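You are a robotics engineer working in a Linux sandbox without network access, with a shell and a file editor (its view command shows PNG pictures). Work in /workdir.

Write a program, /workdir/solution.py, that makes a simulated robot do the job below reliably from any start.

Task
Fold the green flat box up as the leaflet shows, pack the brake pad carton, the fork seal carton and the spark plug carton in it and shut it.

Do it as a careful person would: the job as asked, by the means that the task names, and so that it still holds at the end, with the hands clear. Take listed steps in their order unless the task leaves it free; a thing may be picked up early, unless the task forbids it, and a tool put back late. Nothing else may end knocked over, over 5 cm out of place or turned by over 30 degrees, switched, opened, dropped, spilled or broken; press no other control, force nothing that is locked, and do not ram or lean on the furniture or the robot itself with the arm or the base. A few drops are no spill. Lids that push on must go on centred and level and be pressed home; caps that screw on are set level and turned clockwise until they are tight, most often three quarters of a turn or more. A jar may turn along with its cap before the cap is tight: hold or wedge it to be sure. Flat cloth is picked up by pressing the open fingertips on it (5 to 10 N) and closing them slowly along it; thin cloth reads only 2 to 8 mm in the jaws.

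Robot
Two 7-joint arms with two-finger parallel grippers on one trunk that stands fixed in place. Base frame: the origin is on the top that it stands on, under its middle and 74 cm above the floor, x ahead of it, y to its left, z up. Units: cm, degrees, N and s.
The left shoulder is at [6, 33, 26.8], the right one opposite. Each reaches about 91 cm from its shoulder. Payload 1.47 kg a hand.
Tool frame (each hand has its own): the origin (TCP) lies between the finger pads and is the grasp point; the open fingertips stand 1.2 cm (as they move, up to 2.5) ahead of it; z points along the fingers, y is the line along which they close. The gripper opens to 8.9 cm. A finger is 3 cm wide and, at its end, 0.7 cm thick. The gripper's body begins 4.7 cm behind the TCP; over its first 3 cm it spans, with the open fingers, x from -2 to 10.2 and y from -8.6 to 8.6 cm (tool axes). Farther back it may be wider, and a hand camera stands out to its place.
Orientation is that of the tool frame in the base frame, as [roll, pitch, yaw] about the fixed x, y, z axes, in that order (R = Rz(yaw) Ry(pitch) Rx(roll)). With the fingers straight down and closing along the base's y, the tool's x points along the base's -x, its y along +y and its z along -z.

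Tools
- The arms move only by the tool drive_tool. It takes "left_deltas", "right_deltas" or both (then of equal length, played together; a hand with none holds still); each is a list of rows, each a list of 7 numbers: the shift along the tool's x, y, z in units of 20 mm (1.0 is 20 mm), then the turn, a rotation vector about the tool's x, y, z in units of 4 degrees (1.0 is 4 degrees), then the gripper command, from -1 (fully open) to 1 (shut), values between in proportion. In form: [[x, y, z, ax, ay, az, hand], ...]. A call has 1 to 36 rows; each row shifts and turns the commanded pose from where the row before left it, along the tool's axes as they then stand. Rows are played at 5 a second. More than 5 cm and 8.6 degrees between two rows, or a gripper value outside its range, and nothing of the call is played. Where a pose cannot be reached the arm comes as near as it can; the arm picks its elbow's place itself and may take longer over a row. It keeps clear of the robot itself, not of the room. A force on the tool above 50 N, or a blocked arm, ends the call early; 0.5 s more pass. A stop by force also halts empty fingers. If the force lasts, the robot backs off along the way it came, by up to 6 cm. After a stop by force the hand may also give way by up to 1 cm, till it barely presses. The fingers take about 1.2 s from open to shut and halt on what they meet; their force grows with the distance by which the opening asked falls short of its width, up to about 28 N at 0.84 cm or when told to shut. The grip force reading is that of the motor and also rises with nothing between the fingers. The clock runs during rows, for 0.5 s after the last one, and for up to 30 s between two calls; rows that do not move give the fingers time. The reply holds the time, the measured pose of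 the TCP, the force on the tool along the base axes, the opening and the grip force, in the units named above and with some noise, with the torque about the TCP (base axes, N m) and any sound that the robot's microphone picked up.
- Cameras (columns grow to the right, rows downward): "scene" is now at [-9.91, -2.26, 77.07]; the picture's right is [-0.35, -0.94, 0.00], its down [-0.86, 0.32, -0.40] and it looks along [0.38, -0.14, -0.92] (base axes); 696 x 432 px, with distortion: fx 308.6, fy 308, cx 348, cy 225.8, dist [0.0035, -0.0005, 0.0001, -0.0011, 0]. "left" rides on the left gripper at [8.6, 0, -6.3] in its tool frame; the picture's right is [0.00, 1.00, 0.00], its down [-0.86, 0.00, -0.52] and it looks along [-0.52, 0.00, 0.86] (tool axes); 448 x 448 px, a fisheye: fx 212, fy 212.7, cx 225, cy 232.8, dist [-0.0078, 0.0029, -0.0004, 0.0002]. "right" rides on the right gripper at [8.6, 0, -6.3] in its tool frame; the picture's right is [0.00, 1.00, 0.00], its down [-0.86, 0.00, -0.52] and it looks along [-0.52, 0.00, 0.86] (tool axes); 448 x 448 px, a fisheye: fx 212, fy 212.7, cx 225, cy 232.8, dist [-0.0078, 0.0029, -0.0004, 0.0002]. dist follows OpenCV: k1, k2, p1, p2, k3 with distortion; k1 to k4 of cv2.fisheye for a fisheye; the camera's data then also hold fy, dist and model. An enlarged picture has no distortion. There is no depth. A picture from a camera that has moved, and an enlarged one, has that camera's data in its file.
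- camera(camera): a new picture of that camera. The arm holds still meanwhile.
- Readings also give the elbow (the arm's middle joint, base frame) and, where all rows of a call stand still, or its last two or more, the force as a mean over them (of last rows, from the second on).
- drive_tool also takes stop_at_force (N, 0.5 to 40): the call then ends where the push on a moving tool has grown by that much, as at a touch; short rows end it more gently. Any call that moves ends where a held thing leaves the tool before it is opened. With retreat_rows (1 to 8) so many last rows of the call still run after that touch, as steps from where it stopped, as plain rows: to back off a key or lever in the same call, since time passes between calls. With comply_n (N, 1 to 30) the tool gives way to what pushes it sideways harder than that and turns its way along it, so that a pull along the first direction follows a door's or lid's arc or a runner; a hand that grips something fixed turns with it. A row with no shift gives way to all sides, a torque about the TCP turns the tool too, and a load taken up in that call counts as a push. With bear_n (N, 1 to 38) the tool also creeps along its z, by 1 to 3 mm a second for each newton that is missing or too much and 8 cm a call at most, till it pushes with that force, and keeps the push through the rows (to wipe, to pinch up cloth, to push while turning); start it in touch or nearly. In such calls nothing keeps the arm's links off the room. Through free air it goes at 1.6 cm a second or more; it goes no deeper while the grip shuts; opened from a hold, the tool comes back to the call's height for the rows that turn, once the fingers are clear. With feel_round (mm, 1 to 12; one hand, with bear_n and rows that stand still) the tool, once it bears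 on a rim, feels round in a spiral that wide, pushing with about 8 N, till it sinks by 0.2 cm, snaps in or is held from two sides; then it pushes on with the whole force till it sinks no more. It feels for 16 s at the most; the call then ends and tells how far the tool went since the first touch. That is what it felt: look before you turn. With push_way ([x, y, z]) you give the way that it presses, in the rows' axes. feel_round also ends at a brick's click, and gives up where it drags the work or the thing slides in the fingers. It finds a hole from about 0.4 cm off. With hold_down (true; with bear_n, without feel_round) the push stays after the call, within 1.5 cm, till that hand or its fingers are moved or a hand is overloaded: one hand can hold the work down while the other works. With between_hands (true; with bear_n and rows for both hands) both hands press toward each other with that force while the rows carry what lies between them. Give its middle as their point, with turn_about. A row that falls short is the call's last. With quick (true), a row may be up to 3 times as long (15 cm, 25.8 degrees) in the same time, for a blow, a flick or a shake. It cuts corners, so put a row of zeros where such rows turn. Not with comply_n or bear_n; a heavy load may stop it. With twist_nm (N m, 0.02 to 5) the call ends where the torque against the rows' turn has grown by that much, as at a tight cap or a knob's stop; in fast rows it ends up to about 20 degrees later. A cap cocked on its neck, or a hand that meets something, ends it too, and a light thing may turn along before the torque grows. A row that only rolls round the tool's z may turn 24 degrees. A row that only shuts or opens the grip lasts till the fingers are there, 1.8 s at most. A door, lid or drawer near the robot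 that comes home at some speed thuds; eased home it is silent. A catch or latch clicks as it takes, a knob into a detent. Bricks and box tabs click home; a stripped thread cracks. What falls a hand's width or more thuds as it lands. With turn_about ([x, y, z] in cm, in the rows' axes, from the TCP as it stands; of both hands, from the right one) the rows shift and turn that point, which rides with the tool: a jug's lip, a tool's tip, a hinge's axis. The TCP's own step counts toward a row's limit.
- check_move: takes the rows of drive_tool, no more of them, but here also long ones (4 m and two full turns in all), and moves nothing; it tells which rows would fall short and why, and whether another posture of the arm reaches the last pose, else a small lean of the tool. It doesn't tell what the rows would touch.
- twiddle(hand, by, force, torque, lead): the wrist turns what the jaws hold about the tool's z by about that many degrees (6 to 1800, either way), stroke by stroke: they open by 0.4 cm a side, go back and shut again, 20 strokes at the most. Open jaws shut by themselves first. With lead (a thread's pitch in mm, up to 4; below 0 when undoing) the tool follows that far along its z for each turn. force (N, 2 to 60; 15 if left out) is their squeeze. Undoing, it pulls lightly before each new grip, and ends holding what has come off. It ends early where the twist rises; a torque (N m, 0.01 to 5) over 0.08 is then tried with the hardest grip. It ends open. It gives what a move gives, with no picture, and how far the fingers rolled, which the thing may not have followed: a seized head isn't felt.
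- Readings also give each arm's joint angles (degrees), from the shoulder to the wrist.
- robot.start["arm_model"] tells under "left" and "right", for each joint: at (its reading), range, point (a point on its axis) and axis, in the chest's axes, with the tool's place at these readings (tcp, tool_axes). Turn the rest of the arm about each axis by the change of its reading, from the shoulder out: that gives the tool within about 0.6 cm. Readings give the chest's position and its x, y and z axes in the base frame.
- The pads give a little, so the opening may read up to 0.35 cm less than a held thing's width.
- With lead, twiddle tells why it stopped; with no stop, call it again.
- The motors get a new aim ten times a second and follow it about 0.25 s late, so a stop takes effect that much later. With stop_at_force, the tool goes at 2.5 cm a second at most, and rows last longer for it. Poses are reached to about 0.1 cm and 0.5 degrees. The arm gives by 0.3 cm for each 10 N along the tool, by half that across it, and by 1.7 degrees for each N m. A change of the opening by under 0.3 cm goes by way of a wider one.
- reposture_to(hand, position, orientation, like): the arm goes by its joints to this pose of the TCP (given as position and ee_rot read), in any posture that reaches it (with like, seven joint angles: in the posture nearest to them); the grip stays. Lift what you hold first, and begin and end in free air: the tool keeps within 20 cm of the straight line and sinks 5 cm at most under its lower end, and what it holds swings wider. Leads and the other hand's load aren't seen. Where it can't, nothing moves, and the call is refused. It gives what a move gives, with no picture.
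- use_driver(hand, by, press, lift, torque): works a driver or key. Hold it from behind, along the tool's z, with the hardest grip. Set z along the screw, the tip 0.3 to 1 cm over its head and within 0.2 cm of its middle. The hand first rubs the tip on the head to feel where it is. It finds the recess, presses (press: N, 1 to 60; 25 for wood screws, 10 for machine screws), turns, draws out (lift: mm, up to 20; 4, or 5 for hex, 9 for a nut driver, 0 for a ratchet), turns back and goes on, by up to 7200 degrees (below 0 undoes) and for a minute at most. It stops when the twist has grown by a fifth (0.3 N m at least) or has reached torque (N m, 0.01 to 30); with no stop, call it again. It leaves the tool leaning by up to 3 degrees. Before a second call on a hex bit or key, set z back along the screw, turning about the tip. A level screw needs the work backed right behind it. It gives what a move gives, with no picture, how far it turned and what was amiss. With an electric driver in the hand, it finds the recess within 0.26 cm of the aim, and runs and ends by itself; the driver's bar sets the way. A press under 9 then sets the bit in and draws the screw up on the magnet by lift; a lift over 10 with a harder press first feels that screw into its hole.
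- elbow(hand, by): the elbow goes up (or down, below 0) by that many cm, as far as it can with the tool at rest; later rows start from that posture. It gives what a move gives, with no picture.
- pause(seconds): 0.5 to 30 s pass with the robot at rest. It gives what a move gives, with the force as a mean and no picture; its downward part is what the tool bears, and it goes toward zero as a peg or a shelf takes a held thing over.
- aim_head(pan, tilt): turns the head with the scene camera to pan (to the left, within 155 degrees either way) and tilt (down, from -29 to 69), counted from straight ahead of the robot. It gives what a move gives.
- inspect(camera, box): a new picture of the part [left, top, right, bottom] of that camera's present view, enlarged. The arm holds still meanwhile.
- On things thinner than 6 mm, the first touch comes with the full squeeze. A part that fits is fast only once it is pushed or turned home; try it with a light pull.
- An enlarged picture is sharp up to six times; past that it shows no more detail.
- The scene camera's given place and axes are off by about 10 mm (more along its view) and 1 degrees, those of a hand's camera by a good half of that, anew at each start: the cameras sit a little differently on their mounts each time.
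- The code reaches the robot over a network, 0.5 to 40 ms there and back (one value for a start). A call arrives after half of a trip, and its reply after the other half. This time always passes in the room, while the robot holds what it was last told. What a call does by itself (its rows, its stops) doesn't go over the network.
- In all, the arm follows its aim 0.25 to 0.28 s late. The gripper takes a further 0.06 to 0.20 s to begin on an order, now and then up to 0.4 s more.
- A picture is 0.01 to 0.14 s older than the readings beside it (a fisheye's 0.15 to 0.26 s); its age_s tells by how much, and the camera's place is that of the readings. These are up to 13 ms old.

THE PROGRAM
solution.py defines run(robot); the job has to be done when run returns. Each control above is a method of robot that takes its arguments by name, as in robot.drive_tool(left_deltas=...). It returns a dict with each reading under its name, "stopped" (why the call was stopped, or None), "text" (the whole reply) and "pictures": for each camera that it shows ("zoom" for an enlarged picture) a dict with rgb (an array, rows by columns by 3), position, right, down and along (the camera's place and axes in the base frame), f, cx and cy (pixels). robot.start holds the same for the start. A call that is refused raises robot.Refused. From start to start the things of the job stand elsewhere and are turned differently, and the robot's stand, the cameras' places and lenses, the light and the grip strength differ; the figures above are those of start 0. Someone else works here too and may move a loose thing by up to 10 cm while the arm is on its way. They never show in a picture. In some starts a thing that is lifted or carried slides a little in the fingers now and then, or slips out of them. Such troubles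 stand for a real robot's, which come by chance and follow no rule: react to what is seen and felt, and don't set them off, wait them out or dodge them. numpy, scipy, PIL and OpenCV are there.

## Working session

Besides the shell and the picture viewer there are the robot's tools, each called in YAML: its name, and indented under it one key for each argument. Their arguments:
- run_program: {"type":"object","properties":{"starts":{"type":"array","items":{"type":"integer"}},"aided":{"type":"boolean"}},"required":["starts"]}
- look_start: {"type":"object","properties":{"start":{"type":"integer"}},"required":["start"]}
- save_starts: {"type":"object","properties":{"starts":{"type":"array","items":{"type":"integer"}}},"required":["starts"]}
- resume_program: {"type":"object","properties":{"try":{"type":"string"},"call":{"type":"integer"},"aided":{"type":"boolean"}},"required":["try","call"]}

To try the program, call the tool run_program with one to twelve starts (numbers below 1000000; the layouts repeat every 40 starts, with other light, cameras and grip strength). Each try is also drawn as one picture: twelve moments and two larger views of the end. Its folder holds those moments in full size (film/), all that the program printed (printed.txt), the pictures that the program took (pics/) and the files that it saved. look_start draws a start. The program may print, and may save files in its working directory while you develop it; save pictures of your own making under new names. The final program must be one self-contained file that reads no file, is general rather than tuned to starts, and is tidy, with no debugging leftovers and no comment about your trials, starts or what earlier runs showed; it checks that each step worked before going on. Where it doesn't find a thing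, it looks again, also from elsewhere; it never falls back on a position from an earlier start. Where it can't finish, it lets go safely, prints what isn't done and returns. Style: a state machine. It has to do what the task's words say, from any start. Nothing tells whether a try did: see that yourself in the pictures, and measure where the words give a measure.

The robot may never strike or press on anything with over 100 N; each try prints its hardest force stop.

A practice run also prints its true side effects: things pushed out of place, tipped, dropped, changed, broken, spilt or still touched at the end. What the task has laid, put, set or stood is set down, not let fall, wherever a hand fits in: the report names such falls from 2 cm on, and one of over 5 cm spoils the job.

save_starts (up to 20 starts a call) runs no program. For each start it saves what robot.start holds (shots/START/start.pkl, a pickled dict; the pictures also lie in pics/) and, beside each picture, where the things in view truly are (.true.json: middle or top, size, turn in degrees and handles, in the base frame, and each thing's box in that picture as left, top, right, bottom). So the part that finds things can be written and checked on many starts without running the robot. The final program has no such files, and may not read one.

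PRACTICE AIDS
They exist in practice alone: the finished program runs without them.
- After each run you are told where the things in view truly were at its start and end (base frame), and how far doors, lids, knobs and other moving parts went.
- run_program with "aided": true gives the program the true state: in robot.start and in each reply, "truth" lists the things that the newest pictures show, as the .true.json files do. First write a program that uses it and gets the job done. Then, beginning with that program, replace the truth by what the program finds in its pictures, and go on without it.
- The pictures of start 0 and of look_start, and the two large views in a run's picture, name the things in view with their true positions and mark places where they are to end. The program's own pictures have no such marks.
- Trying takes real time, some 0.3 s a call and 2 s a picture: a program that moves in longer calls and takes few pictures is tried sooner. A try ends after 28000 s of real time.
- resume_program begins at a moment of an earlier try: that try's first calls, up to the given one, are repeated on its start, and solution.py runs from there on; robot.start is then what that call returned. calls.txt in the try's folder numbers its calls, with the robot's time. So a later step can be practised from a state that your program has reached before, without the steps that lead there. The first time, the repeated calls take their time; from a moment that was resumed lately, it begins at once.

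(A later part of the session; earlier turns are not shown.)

```bash
cd /workdir; ls; wc -l src/* dev/*; cat src/a_head.py src/b_arm.py
```

```text
__pycache__
dev
old
pics
runs
shots
solution.py
src
start0
view
    89 src/a_head.py
   129 src/b_arm.py
   199 src/c_body.py
   340 src/e_steps.py
   178 src/f_plan.py
   318 src/g_job.py
    41 dev/b1.py
    35 dev/b2.py
    16 dev/b3.py
    24 dev/cam.py
    76 dev/devjob.py
    18 dev/e1.py
    33 dev/e2.py
    31 dev/e3.py
    44 dev/e4.py
    24 dev/e5.py
    14 dev/e6.py
    79 dev/fake.py
    32 dev/kin.py
    94 dev/lib0.py
     2 dev/mk.sh
     2 dev/mkp.sh
    15 dev/mkr.py
    14 dev/mont.py
    18 dev/p1.py
    11 dev/p2.py
     7 dev/p3.py
    17 dev/p4.py
     1 dev/plan31.py
     1 dev/plan8.py
    36 dev/probe.py
     9 dev/r1.py
     7 dev/rooms.py
    10 dev/stands.py
    13 dev/t1.py
    17 dev/tplan.py
     9 dev/truth.py
  2003 total
"""Fold a flat mailer box, pack three cartons in it and shut it, with two arms.

Units are cm, degrees and N. The box frame has its origin under the middle of the box's floor,
Y towards the lid and X to the right of that.
"""
import itertools
import re
from dataclasses import dataclass

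import cv2
import numpy as np
from scipy import ndimage, optimize, sparse
from scipy.sparse.csgraph import dijkstra
from scipy.spatial.transform import Rotation

HANDS = ('left', 'right')
OTHER = {'left': 'right', 'right': 'left'}
UP = np.array([0., 0., 1.])


class Trouble(Exception):
    """A step did not work."""


# ---------------------------------------------------------------- geometry

def vec(*values):
    return np.array(values, float)


def norm(v):
    return np.linalg.norm(v, axis=-1)


def sin(degrees):
    return np.sin(np.radians(degrees))


def cos(degrees):
    return np.cos(np.radians(degrees))


def wrap(degrees):
    return (degrees + 180) % 360 - 180


def heading(degrees):
    """The level unit vector with that azimuth."""
    return np.stack([cos(degrees), sin(degrees), np.zeros_like(degrees, float)], -1)


def azimuth(v):
    return np.degrees(np.arctan2(v[..., 1], v[..., 0]))


def turn(axis, degrees):
    """Rotation matrices about one unit axis."""
    x, y, z = axis
    k = np.array([[0, -z, y], [z, 0, -x], [-y, x, 0]])
    degrees = np.asarray(degrees, float)[..., None, None]
    return np.eye(3) + sin(degrees) * k + (1 - cos(degrees)) * (k @ k)


def apply(rotation, v):
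    return (rotation @ np.asarray(v, float)[..., None])[..., 0]


def to_base(place, points):
    """Points of the frame that stands at place (x, y, yaw), in the base frame."""
    place = np.asarray(place, float)
    return apply(turn(UP, place[..., 2]), points) + place * [1, 1, 0]


def from_base(place, points):
    place = np.asarray(place, float)
    return apply(turn(UP, -place[..., 2]), points - place * [1, 1, 0])


def attitude(towards, lean=0., camera=0.):
    """Fingers down, the hand's body leaning towards an azimuth, its camera so far round from that."""
    return turn(UP, towards) @ turn([0, 1, 0], lean) @ turn(UP, camera) @ np.diag([1., -1., -1.])


def box_distance(points, low, high):
    """Signed distance of points from an axis-parallel box."""
    beyond = np.maximum(np.asarray(low) - points, points - np.asarray(high))
    return norm(np.maximum(beyond, 0)) + np.minimum(beyond.max(-1), 0)


# ---------------------------------------------------------------- arms and what stands in their way

OPEN = 8.9
TIP = 0.65      # thickness of a fingertip
HAND_BALLS = np.array([  # x, y, z in the tool frame and radius; the first two are the fingers
    [0, 0, 0.9, 1.6], [0, 0, -1.8, 1.9], [0, 2, -4, 1.9], [0, -2, -4, 1.9], [0, 3.2, -7.5, 2.8], [0, -3.2, -7.5, 2.8],
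    [7.8, 0, -7.8, 3.2], [3.5, 0, -9, 3.5], [0, 0, -13, 5], [0, 0, -19, 5], [0, 0, -24.7, 5.5]])
ARM_RADII = np.r_[HAND_BALLS[:, 3], 7, 6, 6, 6.5, 9.5, 7, 7, 10]


def finger_length(width):
    """How far the fingertips stand ahead of the TCP."""
    return np.sqrt(30.25 - (width / 2 - 0.9) ** 2) - 2.98


class Arm:
    """Kinematics of one arm, for many postures at once."""

    def __init__(self, start, hand):
        model = start['arm_model'][hand]
        axes, chest = np.array(start['chest axes']).T, np.array(start['chest position'])
        self.zero = np.array(model['at'])
        self.low, self.high = np.array(model['range']).T
        self.points = np.array(model['point']) @ axes.T + chest
        self.axes = np.array(model['axis']) @ axes.T
        self.axes /= norm(self.axes)[:, None]
        self.tcp = axes @ model['tcp'] + chest
        self.tool = Rotation.from_matrix(axes @ np.array(model['tool_axes']).T).as_matrix()
        self.foot = self.points[0] * [1, 1, 0]
        self.sense = np.sign(self.axes[0, 2])

    def frames(self, q):
        """The tool's position and axes, and a point and the axis of each joint."""
        q = np.asarray(q, float)
        rotation, shift, points, axes = np.broadcast_to(np.eye(3), q.shape[:-1] + (3, 3)), 0., [], []
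        for i in range(7):
            points.append(rotation @ self.points[i] + shift)
            axes.append(rotation @ self.axes[i])
            rotation = rotation @ turn(self.axes[i], q[..., i] - self.zero[i])
            shift = points[-1] - rotation @ self.points[i]
        return rotation @ self.tcp + shift, rotation @ self.tool, np.stack(points, -2), np.stack(axes, -2)

    def guess(self, position, rotation, swivel=0.):
        """An elbow-up posture that roughly suits a pose."""
        reach = position - 20 * rotation[..., 2] - self.foot
        q = np.zeros(reach.shape[:-1] + (7,)) + [0, 20, swivel, 105, 0, 55, 0]
        q[..., 0] = self.sense * azimuth(reach) - swivel
        _, tool, _, axes = self.frames(q)
        q[..., 6] = np.degrees(np.arctan2((np.cross(tool[..., 0], rotation[..., 0]) * axes[..., 6, :]).sum(-1),
                                          (tool[..., 0] * rotation[..., 0]).sum(-1)))
        return q

    def solve(self, position, rotation, q, rounds=10):
        """The posture next to q that reaches a pose, and by how much it misses."""
        for i in range(rounds + 1):
            at, tool, points, axes = self.frames(q)
            error = np.concatenate([position - at, 12.5 * np.cross(tool, rotation, axis=-2).sum(-1)], -1)
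            if i == rounds or norm(error).max() < 0.01:
                return q, norm(error)
            error *= np.minimum(1, 15 / (norm(error) + 1e-9))[..., None]
            slope = np.concatenate([np.cross(axes, at[..., None, :] - points), 25 * axes], -1)
            push = np.linalg.solve(slope.swapaxes(-1, -2) @ slope + 3 * np.eye(6), error[..., None])
            q = q + np.degrees(slope @ push)[..., 0]

    def follow(self, poses, swivel=0., q=None):
        """Postures along a run of poses (first axis), and the least slack that they leave."""
        q = self.guess(*poses[0][:2], swivel) if q is None else q
        postures, slack = [], np.inf
        for position, rotation, *_ in poses:
            q, miss = self.solve(position, rotation, q, 6 if postures else 10)
            limits = np.minimum(q - self.low, self.high - q).min(-1)
            slack = np.minimum(slack, np.where(miss < 0.3, np.minimum(limits - 4, q[..., 3] - 42) / 3, -10 - miss))
            postures.append(q)
        return np.array(postures), slack

    def balls(self, q):
        """Middles of the balls (ARM_RADII) that enclose the hand and the arm."""
        at, tool, points, _ = self.frames(q)
        shoulder, upper, elbow, wrist = (points[..., i, :] for i in (1, 2, 3, 5))
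        links = [wrist + share * (elbow - wrist) for share in (0, 0.25, 0.5, 0.75, 1)]
        links += [upper + share * (shoulder - upper) for share in (0.33, 0.67, 1)]
        hand = at[..., None, :] + HAND_BALLS[:, :3] @ tool.swapaxes(-1, -2)
        return np.concatenate([hand, np.stack(links, -2)], -2)


def distances(points, others):
    """The distance of each point from each of the others."""
    squares = (points ** 2).sum(-1)[..., None] + (others ** 2).sum(-1)[..., None, :] - 2 * points @ others.swapaxes(-1, -2)
    return np.sqrt(np.maximum(squares, 0))


def gap_between(balls, others):
    return (distances(balls, others) - ARM_RADII[:, None] - ARM_RADII).min((-1, -2))


@dataclass
class Room:
    """The table and the leaflet, in a frame whose Y runs towards the wall."""
    yaw: float
    low: np.ndarray         # the table's corners
    high: np.ndarray
    leaflet: np.ndarray     # its place in the base frame
    feet: list              # where the arms stand

    def inside(self, points):
        """How far within the table's edge the points lie."""
        return -box_distance(from_base([0, 0, self.yaw], points)[..., :2], self.low, self.high)

    def distance(self, points):
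        """Distance from the wall, the leaflet, the mast and the arms' feet."""
        z = points[..., 2]
        wall = self.high[1] - from_base([0, 0, self.yaw], points)[..., 1]
        x, y, _ = np.abs(np.moveaxis(from_base(self.leaflet, points), -1, 0))
        slope = np.maximum((y - 9.5) * 0.941 + z * 0.337, z - 26.5)
        leaflet = box_distance(np.stack([x, slope], -1), [-99, -99], [21, 0])
        mast = np.minimum(norm(points[..., :2]) - 4.5,
                          box_distance(np.stack([norm(points[..., :2] - [1, 0]), z], -1), [-99, -99], [6.5, 20]))
        feet = [box_distance(np.stack([norm((points - foot)[..., :2]), z], -1), [-99, -99], [6.5, 20])
                for foot in self.feet]
        return np.min([wall, leaflet, mast] + feet, 0)

    def clearance(self, balls, level=0.):
        """The room that an arm leaves; all but the fingers keep above the level."""
        free = (self.distance(balls[..., :-2, :]) - ARM_RADII[:-2]).min(-1)
        own = norm(balls[..., :12, :] - balls[..., -1:, :]) - ARM_RADII[:12] - ARM_RADII[-1]
        above = balls[..., 2:, 2] - ARM_RADII[2:] - level + 3
        return np.min([free, own.min(-1) + 2, above.min(-1)], 0)
```

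```bash
cd /workdir; cat src/c_body.py
```

```text
# ---------------------------------------------------------------- moving the robot

CLEAR = 9.      # fingertips travel this high, above the walls of the box


class Body:
    """The robot, with the poses that its hands were last told and the room that it moves in."""

    def __init__(self, robot):
        self.robot, self.reading, self.room = robot, dict(robot.start), None
        self.arms = {hand: Arm(robot.start, hand) for hand in HANDS}
        self.aim = {hand: self.pose(hand) for hand in HANDS}
        self.width = {hand: self.opening(hand) if self.opening(hand) > 0.7 else 0. for hand in HANDS}

    def call(self, tool, **arguments):
        reply = getattr(self.robot, tool)(**arguments)
        self.reading.update(reply)
        return reply

    def pose(self, hand):
        return (np.array(self.reading[hand + '_position'], float),
                Rotation.from_euler('xyz', self.reading[hand + '_ee_rot'], degrees=True).as_matrix())

    def force(self, hand):
        return np.array(self.reading[hand + '_force'], float)

    def opening(self, hand):
        return self.reading[hand + '_gripper_width']

    def joints(self, hand):
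        return np.array(self.reading[hand + '_joint angles'], float)

    def course(self, hand, poses, step):
        """Poses (position, rotation, opening) cut into rows' lengths; None leaves a part as it is."""
        course = [(*self.aim[hand], self.width[hand])]
        for pose in poses:
            position, rotation, width = course[-1]
            goal, facing, opening = (old if new is None else new for old, new in zip(course[-1], pose))
            twist = Rotation.from_matrix(rotation.T @ facing).as_rotvec(degrees=True)
            count = int(np.ceil(max(norm(goal - position) / step, norm(twist) / 6, abs(opening - width) / 1.5, 0.5)))
            course += [(position + share * (goal - position),
                        rotation @ Rotation.from_rotvec(share * twist, degrees=True).as_matrix(),
                        width + share * (opening - width)) for share in np.arange(1, count + 1) / count]
        return course[1:]

    def rows(self, hand, course):
        """The rows of drive_tool for a course."""
        rows = []
        for goal, facing, width in course:
            position, rotation = self.aim[hand]
            twist = Rotation.from_matrix(rotation.T @ facing).as_rotvec(degrees=True)
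            rows.append(np.r_[(goal - position) @ rotation / 2, twist / 4, np.clip(1 - 2 * width / OPEN, -1, 1)].tolist())
            self.aim[hand], self.width[hand] = (goal, facing), width
        return rows

    def move(self, hand, poses, step=3., carrying=False, **options):
        """Drive a hand through poses.

        Card that slides off a finger counts as a lost load with the robot, so unless the hand is
        carrying something, both hands take up their course again after such a stop."""
        course, other = self.course(hand, poses, step), OTHER[hand]
        while course:
            reply = self.call('drive_tool', **{hand + '_deltas': self.rows(hand, course[:36])}, **options)
            if not reply['stopped']:
                course = course[36:]
                continue
            held = self.aim[other]
            self.aim = {each: self.pose(each) for each in HANDS}
            row = re.search(r'row (\d+).*held thing left', reply['stopped'])
            if carrying or options or not row:
                raise Trouble(reply['stopped'])
            self.move(other, [(*held, None)])
            course = self.course(hand, course[min(int(row[1]), len(course) - 1):], 4)

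    def shift(self, hand, by, step=3., **options):
        self.move(hand, [(self.aim[hand][0] + by, None, None)], step, **options)

    def lag(self, hand):
        """What has to be added to a position for the hand to get there."""
        return self.aim[hand][0] - self.pose(hand)[0]

    def press(self, hand, pushes, limit=2.):
        """Advance in small steps until the hand pushes along each way with its force; tells if it does."""
        ways, forces = (np.array(part, float) for part in zip(*pushes))
        start, stiffness = self.aim[hand][0], np.full(len(ways), 30.)
        now = -ways @ self.force(hand)
        for _ in range(10):
            if (np.abs(forces - now) < np.maximum(1.8, 0.15 * forces)).all():
                return True
            steps = np.clip((forces - now) / stiffness, -0.6, np.where(now > 3, 0.6, 0.3))
            if (ways @ (self.aim[hand][0] - start) > limit).any():
                return False
            self.shift(hand, steps @ ways, 0.35)
            before, now = now, -ways @ self.force(hand)
            learnt = (before > 3) & (np.abs(steps) > 0.1)
            stiffness[learnt] = np.clip((now - before)[learnt] / steps[learnt], 15, 120)
        return False

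    def rise(self, hand, height=CLEAR, **options):
        """Lift a hand straight up until its fingertips are at that height."""
        short = height + 2.5 - self.aim[hand][0][2]
        if short > 0.5:
            self.shift(hand, short * UP, **options)

    def home(self, hand):
        """A posture that is drawn back, out of the other arm's way."""
        arm = self.arms[hand]
        postures = np.array([[arm.sense * way, -35, 0, 125, 0, 90, self.joints(hand)[6]] for way in range(-90, 91, 15)])
        balls = arm.balls(postures)
        middle = np.abs(balls[:, 0, 1])
        return postures[np.argmax(np.minimum(self.room.clearance(balls), 8) * 3 - np.abs(middle - 42))]

    def free(self, hand, postures, other):
        """The room that an arm has in postures, with the other arm in its posture."""
        balls = self.arms[hand].balls(postures)
        return np.min([self.room.clearance(balls, 5.5), balls[:, 0, 2] - 7,
                       gap_between(balls, self.arms[OTHER[hand]].balls(other))], 0)

    def route(self, hand, goal, other):
        """Postures that lead to the goal past the room and the other arm, or None."""
        arm, ends = self.arms[hand], np.array([self.joints(hand), goal])
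        position, rotation = arm.frames(ends)[:2]
        inward = (arm.foot - position) * [1, 1, 0]
        inward *= np.maximum(0, 1 - 55 / norm(inward))[:, None]
        vias = [arm.solve(position + inward + UP * np.maximum(0, height - position[:, 2:]), rotation, ends)[0]
                for height in (22, 38)]
        vias += [[[way, back, 0, elbow, 0, wrist, ends[:, 6].mean()]
                  for way in np.r_[ends[:, 0], np.linspace(*ends[:, 0], 5)[1:-1], self.home(hand)[0]]
                  for back, elbow, wrist in ((-35, 125, 90), (-55, 150, 80), (-20, 60, 100))]]
        vias = np.clip(np.concatenate(vias), arm.low + 2, arm.high - 2)
        nodes = np.r_[ends, vias[self.free(hand, vias, other) > 1.5]]
        need = np.minimum(self.free(hand, nodes, other) - 1, 1.5)
        lengths = np.abs(nodes[:, None] - nodes).max(-1) + 25
        while True:
            before, way = dijkstra(lengths, indices=0, return_predecessors=True)[1], [1]
            if before[1] < 0:
                return None
            while way[0]:
                way.insert(0, before[way[0]])
            blocked = [(a, b) for a, b in zip(way, way[1:]) if min(need[a], need[b]) > self.free(
                hand, np.linspace(nodes[a], nodes[b], int(lengths[a, b] / 4)), other).min()]
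            if not blocked:
                return list(nodes[way[1:]])
            for a, b in blocked:
                lengths[a, b] = lengths[b, a] = 0

    def swing(self, hand, goal, halvings=2):
        """Go straight to a posture by the joints, in halves where the robot refuses the whole."""
        start = self.joints(hand)
        if np.abs(goal - start).max() < 1:
            return
        position, rotation = self.arms[hand].frames(goal)[:2]
        try:
            reply = self.call('reposture_to', hand=hand, position=position.tolist(), like=goal.tolist(),
                              orientation=Rotation.from_matrix(rotation).as_euler('xyz', degrees=True).tolist())
        except self.robot.Refused as refusal:
            if not halvings:
                raise Trouble(f'the {hand} arm may not move: {refusal}')
            self.swing(hand, (start + goal) / 2, halvings - 1)
            self.swing(hand, goal, halvings - 1)
            return
        self.aim[hand] = position, rotation
        if reply['stopped']:
            self.aim = {each: self.pose(each) for each in HANDS}
            raise Trouble(f"the {hand} arm was stopped on its way: {reply['stopped']}")

    def travel(self, goals):
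        """Bring one arm or both to postures, one stepping aside for the other where need be."""
        goals = dict(goals)
        for hand in goals:
            self.rise(hand)
        aside = []
        while goals:
            for hand, goal in goals.items():
                other = self.joints(OTHER[hand])
                roomy = gap_between(self.arms[hand].balls(goal), self.arms[OTHER[hand]].balls(other)) > 0
                route = roomy and self.route(hand, goal, other)
                if route:
                    del goals[hand]
                    break
            else:
                for hand in sorted(set(HANDS) - set(aside), key=lambda each: each in goals):
                    self.rise(hand)
                    route = self.route(hand, self.home(hand), self.joints(OTHER[hand]))
                    if route:
                        aside.append(hand)
                        break
                else:
                    raise Trouble('the arms find no free way')
            for posture in route:
                self.swing(hand, posture)



    def make_room(self, hand, postures):
        """Send the other arm home if it stands near any of these postures."""
        other = OTHER[hand]
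        if gap_between(self.arms[hand].balls(postures), self.arms[other].balls(self.joints(other))).min() < 4:
            self.travel({other: self.home(other)})
```

```bash
cd /workdir; cat src/e_steps.py
```

```text
# ---------------------------------------------------------------- the steps of the leaflet

CARD = 0.3
STIFFNESS = 14.     # of an arm across its tool, in N/cm
NOTCH = 0.7     # a step on the back of each finger lies this far behind its tip
SIDE_X, WALL_Y, EAR_Y, LID_Y, WING_X, FLAP_Y, WALL = 9.65, 8.16, 7.81, 12.94, 9.2, 28.24, 4.8


def along(corners, spacing=3.):
    """Points along a line through corners."""
    corners = np.array(corners, float)
    return np.concatenate([np.linspace(a, b, int(norm(b - a) / spacing) + 1, endpoint=False)
                           for a, b in zip(corners, corners[1:])] + [corners[-1:]])


def mirrored(half, z):
    """Points round an outline, of which the right half is given."""
    return along([(x, y, z) for x, y in half + [(-x, y) for x, y in half[::-1]] + half[:1]])


LID_OUTLINE = [(13.2, 18.3), (13.2, 26.2), (8.5, 28.2), (7.5, 32.2)]
FLAT = mirrored([(9.3, -18.4), (14.4, -13), (14.4, 13)] + LID_OUTLINE, 1)
SIDES_UP = mirrored([(9.3, -18.4), (11, -13.7), (11, 13)] + LID_OUTLINE, 1)
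FRONT_UP = mirrored([(10, -8.5), (10, 13)] + LID_OUTLINE, 1)
WINGS_UP = mirrored([(10, -8.5), (10, 28.5)], 1)
RIM = mirrored([(SIDE_X, -7.5), (SIDE_X, EAR_Y)], WALL)


def fingers_at(tip, rotation, width=0.):
    """The pose that puts the middle between the fingertips at a point."""
    return tip - rotation[..., 2] * finger_length(width), rotation, width


class Step:
    """One hand presses the card on the table at `hold`, leaning towards `away`; the other works."""
    name, hold, away, weight, brace, grounded = '', None, 0., 15., 0., ()
    variants = (90, -90)

    def keys(self, variant):
        """The poses, in the box frame, that the working hand has to reach; the first is clear of the box."""
        raise NotImplementedError

    def last_keys(self, variant):
        """The poses that it has to reach after the other hand has left."""
        return []

    def perform(self, job):
        raise NotImplementedError


class Fold(Step):
    """Fold a panel that lies flat: prise its edge off the table, then push it over its crease."""
    lean, bulk, grip, brace = 18., TIP, 11., 5.
    prisings = (0, 8, 15), (0, 11, 22, 32)      # the first leaves a gap under the edge, the second a set

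    def __init__(self, name, crease, out, length, angle, hold):
        self.name, self.crease, self.out, self.length, self.angle = name, vec(*crease, 0), out, length, angle
        self.hold, self.away = vec(*hold, CARD), out + 180
        self.grounded = [self.crease + heading(out) * (length + 1.5)]

    def pose(self, variant, x, z, lean, width=0.):
        """Fingers with their innermost tip edge x out from the crease and z above the table."""
        out = heading(self.out)
        tip = self.crease + x * out + z * UP + (self.bulk + width / 2) * (out * cos(lean) - UP * sin(lean))
        return fingers_at(tip, attitude(self.out, lean, variant), width)

    def corner(self, job):
        """Where (x, z) the innermost tip edge of the working hand is."""
        tip = job.tip() - self.crease
        lean = np.degrees(np.arccos(-job.body.pose(job.stance.worker)[1][2, 2].clip(-1, 1)))
        return vec(tip @ heading(self.out) - self.bulk * cos(lean), tip[2] + self.bulk * sin(lean))

    @staticmethod
    def arc(angle, radius):
        """Where a point of the panel's outer face is (x, z) at a fold angle."""
        return vec(radius * cos(angle) + CARD / 2 * sin(angle), CARD / 2 * (1 - cos(angle)) + radius * sin(angle))

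    def edge(self, angle):
        """Where the panel's edge is (x, z) while it is prised up."""
        return self.arc(angle, self.length)

    def notched(self, edge):
        """Where the tip is (x, z) when the panel's edge sits firmly in the notch on the finger's back."""
        return np.maximum(edge * (1 - 0.4 / norm(edge)) - NOTCH * vec(sin(self.lean), cos(self.lean)), [-99, 0.45])

    def path(self):
        under = [self.notched(self.edge(angle)) for angle in (17, 28, 40, 55)]
        return under + [self.arc(angle, self.length - 1) for angle in np.linspace(70, self.angle, 7)]

    def keys(self, variant):
        path = self.path()
        return [self.pose(variant, self.length + 1.2, CLEAR, 0), self.pose(variant, self.length + 1.2, 0, 0),
                self.pose(variant, self.length + 1.2, 0.5, self.lean),
                self.pose(variant, *max(path, key=lambda point: point[1]), self.lean),
                self.pose(variant, *path[-1], self.lean)]

    def bite(self, job, angles):
        """Wedge a corner of the shut fingers against the panel's edge and lift it by friction; tells if it held."""
        body, hand = job.body, job.stance.worker
        inward = -heading(self.out + job.place[2])
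        position, rotation, _ = self.pose(job.stance.variant, self.length + 1.2, 0, 0)
        rotation = turn(heading(self.out + 90), -2) @ turn(heading(self.out), -2) @ turn(UP, 3) @ rotation
        job.approach([(position + 0.6 * UP, rotation, 0.)])
        job.work([(position - 0.1 * UP, rotation, 0.)], 0.15)
        body.press(hand, [(-UP, 3)])
        body.shift(hand, 1.2 * inward, 0.4)
        if not body.press(hand, [(-UP, 3), (inward, self.grip)], 1.8):
            job.log('no edge')
            return False
        job.log('edge')
        for last, angle in zip(angles, angles[1:]):
            x, z = self.edge(angle) - self.edge(last)
            more = np.clip((self.grip + body.force(hand) @ inward) / STIFFNESS, -0.2, 0.4)
            body.shift(hand, z * UP + (more + 0.1 - x) * inward, 0.3)
            if -body.force(hand) @ inward < 1.5:
                job.log(f'lost {angle}')
                return False
        job.log('prised')
        return True

    def ease_off(self, job):
        """Let the panel sink back gently."""
        x, z = self.corner(job)
        job.work([self.pose(job.stance.variant, self.length + out, height, 0) for out, height in
                  ((0, max(0.4, z / 2.5)), (1.2, 0.6))] if x > self.length - 1 else
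                 [self.pose(job.stance.variant, self.length + 1.2, max(z, 0.6), 0)], 0.4)

    def resisted(self, job, angle):
        """Whether the panel pushes back on the fingers, as it does when they hold it at that angle."""
        job.body.call('pause', seconds=1)
        force = np.array(job.body.reading[job.stance.worker + '_mean force'])
        job.log(f'felt {angle} {force @ (heading(self.out + job.place[2]) * sin(angle) - UP * cos(angle)):.1f}')
        return force @ (heading(self.out + job.place[2]) * sin(angle) - UP * cos(angle)) > 1.5

    def lift(self, job):
        """Get the fingers under the panel and take it along its path."""
        variant, path = job.stance.variant, self.path()
        job.work([self.pose(variant, self.length + 1.2, CLEAR, 0)], 3)
        for _ in range(3):
            for angles in self.prisings:
                held = self.bite(job, angles)
                self.ease_off(job)
                if not held:
                    break
            job.approach([self.pose(variant, self.length + 1.2, 0.8, 12)])
            job.log('set')
            job.work([self.pose(variant, x, 0.22, 12) for x in (self.length + 1, self.length - 0.4)], 0.3)
            job.work([self.pose(variant, *point, self.lean) for point in path[:4]], 0.7)
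            job.work([self.pose(variant, *point, self.lean) for point in path[4:]])
            if self.resisted(job, self.angle):
                return
            job.work([self.pose(variant, *path[-1] + [0, 2], self.lean), self.pose(variant, path[-1][0], CLEAR + 2, 0),
                      self.pose(variant, self.length + 1.2, CLEAR + 2, 0)], 3)
        raise Trouble(f'the {self.name} did not come off the table')

    def perform(self, job):
        variant = job.stance.variant
        self.lift(job)
        x, z = np.clip(self.path()[-1] - self.corner(job), -0.5, 0.5)
        job.body.shift(job.stance.worker, x * heading(self.out + job.place[2]) + z * UP, 0.3)
        job.body.call('pause', seconds=5)
        job.log('held')
        back = [self.arc(angle, self.length - 0.5) for angle in np.linspace(self.angle - 15, 75, 5)]
        job.work([self.pose(variant, *point, self.lean) for point in back + [vec(2.5, CLEAR)]], 2)
        job.log('left')


class Ear(Step):
    """Sweep an ear of a raised side round its upright crease."""
    variants, angle, weight = (0, 90, 180, -90), 150, 10.

    def __init__(self, name, side, end):
        self.name, self.mirror = name, vec(side, end, 0)
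        self.hold, self.away = vec(-2 * side, -2 * end, CARD), azimuth(-self.mirror)

    def pose(self, variant, angle, z=1.5):
        """Shut fingers against the ear's outer face at a fold angle."""
        rotation = attitude(variant)
        outward, behind = vec(-sin(angle), cos(angle), 0) * self.mirror, vec(cos(angle), sin(angle), 0) * self.mirror
        bulk = np.abs(behind @ rotation[:, :2]) @ [1.5, 1.3] + CARD / 2
        return fingers_at(vec(SIDE_X + 0.3, EAR_Y, 0) * self.mirror + 3.3 * outward + bulk * behind + z * UP, rotation)

    def keys(self, variant):
        return [self.pose(variant, -52, CLEAR), self.pose(variant, -52), self.pose(variant, self.angle)]

    def perform(self, job):
        variant = job.stance.variant
        job.approach(self.keys(variant)[:2])
        job.work([self.pose(variant, angle) for angle in np.linspace(-30, self.angle, 12)], 1.8)
        job.body.call('pause', seconds=4)
        job.log('held')
        job.work([self.pose(variant, angle) for angle in np.linspace(self.angle - 20, 65, 4)]
                 + [self.pose(variant, 65, CLEAR)], 3)
        job.log('left')


class Front(Fold):
    """Raise the front wall, roll its inner half over the ears and pinch the tabs into their slots."""
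    grip, prisings = 10., ((0, 6, 14, 23, 33),)

    def __init__(self):
        super().__init__('front wall', (0, -WALL_Y), -90., 10.05, 160, (0, 3))

    def edge(self, angle):
        return self.arc(min(angle, 4 + angle / 5, 10), WALL) + self.arc(angle, self.length - WALL)

    def path(self):
        curling = [self.notched(self.edge(angle)) for angle in (20, 32, 44, 56)]
        raising = [self.notched(self.arc(angle, 8.9)) for angle in (45, 58)] + [self.arc(angle, 8) for angle in (72, 86, 100)]
        return curling + raising + [vec(-2.7, 7.8), vec(-3.5, 7), vec(-3.5, 6)]

    def rolling(self, variant, angle, lean, gap):
        """The inner finger's pad on the inner wall; the outer finger stands off the front wall by the gap."""
        x, z = vec(gap - 0.6, WALL + 0.1) + self.arc(angle, 3.7)
        return self.pose(variant, x - TIP * cos(lean), z + TIP * sin(lean), lean, (CARD / 2 + gap - x) / cos(lean))

    def astride(self, variant, x, z, width, lean=38):
        """Open fingers with the tip of the outer pad at (x, z)."""
        return self.pose(variant, x - (width + TIP) * cos(lean), z + (width + TIP) * sin(lean), lean, width)

    def keys(self, variant):
        return super().keys(variant) + [self.astride(variant, 3.8, 2.2, 8.5), self.rolling(variant, 250, 0, 0)]

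    def perform(self, job):
        body, hand, variant = job.body, job.stance.worker, job.stance.variant
        out = heading(self.out + job.place[2])
        self.lift(job)
        for x, z, lean in ((-3.4, 5.2, 18), (-3.3, 4.4, 14), (-3.3, 3.7, 8), (-3.1, 3.0, 2), (-2.9, 2.4, 0)):
            job.work([self.pose(variant, x - 1.2 * (lean < 10), z, lean)], 0.6)
            job.log(f'shut {z}')
            if body.force(hand)[2] > 20:
                break
        job.work([self.pose(variant, x, z, 14) for x, z in ((-3.8, 4.5), (-3, 7.5), (-1, 10), (1, 11.5))], 1.5)
        job.log('released')
        body.call('camera', camera=hand)
        for attempt in range(4):
            job.approach([self.astride(variant, 8, 9.5, 8.5), self.astride(variant, 3.8, 2.2, 8.5)], 2)
            job.work([self.astride(variant, x, 3.3, width) for x, width in ((0.4, 8.5), (0.4, 5.6))], 1)
            job.log('up')
            for angle, lean, gap in ((172, 36, 0.3), (188, 28, 0.3), (203, 18, 0.2), (217, 8, 0.1), (230, 0, 0), (242, 0, 0)):
                job.work([self.rolling(variant, angle, lean, gap)], 1.5)
                job.log(f'open {angle}')
            job.work([self.pose(variant, -1.6 - TIP, 1.5, 0, 1.75)])
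            job.log('low')
            job.work([self.pose(variant, -0.33 - TIP, 1.6, 0, 0.)])
            body.call('pause', seconds=1)
            job.log('pinched')
            for x, z in ((0, 0.3), (0.4, 0), (-0.8, 0), (0.4, -0.5), (0, -0.3)):
                body.shift(hand, x * out + z * UP, 0.2)
                job.log(f'w {x} {z}')
            body.move(hand, [(None, None, 3.)])
            job.log('opened')
            body.rise(hand, CLEAR + 2)
            job.log('left')
            body.call('camera', camera=hand)
            if job.latched():
                break
        job.approach([self.pose(variant, -0.4 - TIP, z, 0) for z in (CLEAR + 2, 5.8)])
        job.work([self.pose(variant, -0.4 - TIP, 5.1, 0)], 0.2)
        for force in (8, 16, 24):
            body.press(hand, [(-UP, force)])
            job.log(f'top {force}')
        body.rise(hand)
        job.log('left')
        body.call('camera', camera=hand)


class Pack(Step):
    """Lay the cartons on the box's floor."""
    name = 'cartons'

    def keys(self, variant):
        return [fingers_at(vec(x, 0, z), attitude(variant), 7) for x, z in ((0, CLEAR + 3), (-5, 1), (5, 1))]


class Lid(Fold):
    """Raise the back wall with the lid, by the fingers' flat side, and bring the lid down on the box."""
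    variants, lean, bulk, grip, brace, prisings = (0, 180), 0., 1.5, 7., 3., ((0, 2.5, 5, 8, 12, 17),)

    def __init__(self):
        super().__init__('lid', (0, WALL_Y), 90., FLAP_Y - WALL_Y + CARD / 2, 117, (1, -2.5))
        self.hold[2] += 2.2

    def over(self, angle):
        """Where the tip is (x, z) on the lid once the back wall stands; it slides towards the hinge."""
        return vec(0, WALL) + self.arc(angle, np.interp(angle, [90, 140, 180], [12, 12.5, 11.5]))

    def path(self):
        raising = [self.edge(angle) - [0.5, np.interp(angle, [20, 60], [1, 3])] for angle in np.linspace(22, 86, 9)]
        return raising + [self.over(angle) for angle in np.linspace(97, self.angle, 4)]

    def last_keys(self, variant):
        return [self.pose(variant, *self.over(180), self.lean)]

    def perform(self, job):
        body, hand, variant = job.body, job.stance.worker, job.stance.variant
        job.work([self.pose(variant, self.length + 1.2, CLEAR, 0)], 3)
        for _ in range(3):
            if self.bite(job, self.prisings[0]):
                break
            self.ease_off(job)
        for point in self.path():
            job.work([self.pose(variant, *point, 0)])
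            job.log('path')
        job.withdraw()
        job.log('alone')
        for attempt in range(3):
            for angle in (130, 140, 150, 157, 163, 168, 173, 177, 180):
                job.work([self.pose(variant, *self.over(angle) + [0.8 * attempt * (angle < 170), 0], self.lean)], 0.8)
                job.log(f'{angle}')
                if body.force(hand)[2] > 15:
                    break
            body.press(hand, [(-UP, 12)], 1.)
            job.log('pressed')
            body.shift(hand, -1.5 * heading(self.out + job.place[2]), 0.3)
            job.log('forward')
            body.call('pause', seconds=5)
            body.shift(hand, UP, 0.3)
            job.log('up 1')
            body.shift(hand, 3 * UP, 0.6)
            job.log('up 4')
            body.call('camera', camera=hand)
            if job.shut():
                break
            job.work([self.pose(variant, *self.over(angle), 0) for angle in (140, 125)])
            job.log('back')


STAGES = [  # the card's outline before each stage, and the stage's steps, whose order is free
    (FLAT, [Fold('left side', (-SIDE_X, 0), 180., WALL, 152, (2, 0)), Fold('right side', (SIDE_X, 0), 0., WALL, 152, (-2, 0))]),
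    (SIDES_UP, [Ear('left front ear', -1, -1), Ear('right front ear', 1, -1),
                Ear('left back ear', -1, 1), Ear('right back ear', 1, 1)]),
    (SIDES_UP, [Front()]),
    (FRONT_UP, [Fold('left lid wing', (-WING_X, 22.2), 180., 4., 163, (2, 21)),
                Fold('right lid wing', (WING_X, 22.2), 0., 4., 163, (-2, 21)),
                Fold('lid flap', (0, FLAP_Y), 90., 3.96, 172, (0, 18))]),
    (WINGS_UP, [Pack()]),
    (WINGS_UP, [Lid()])]
```

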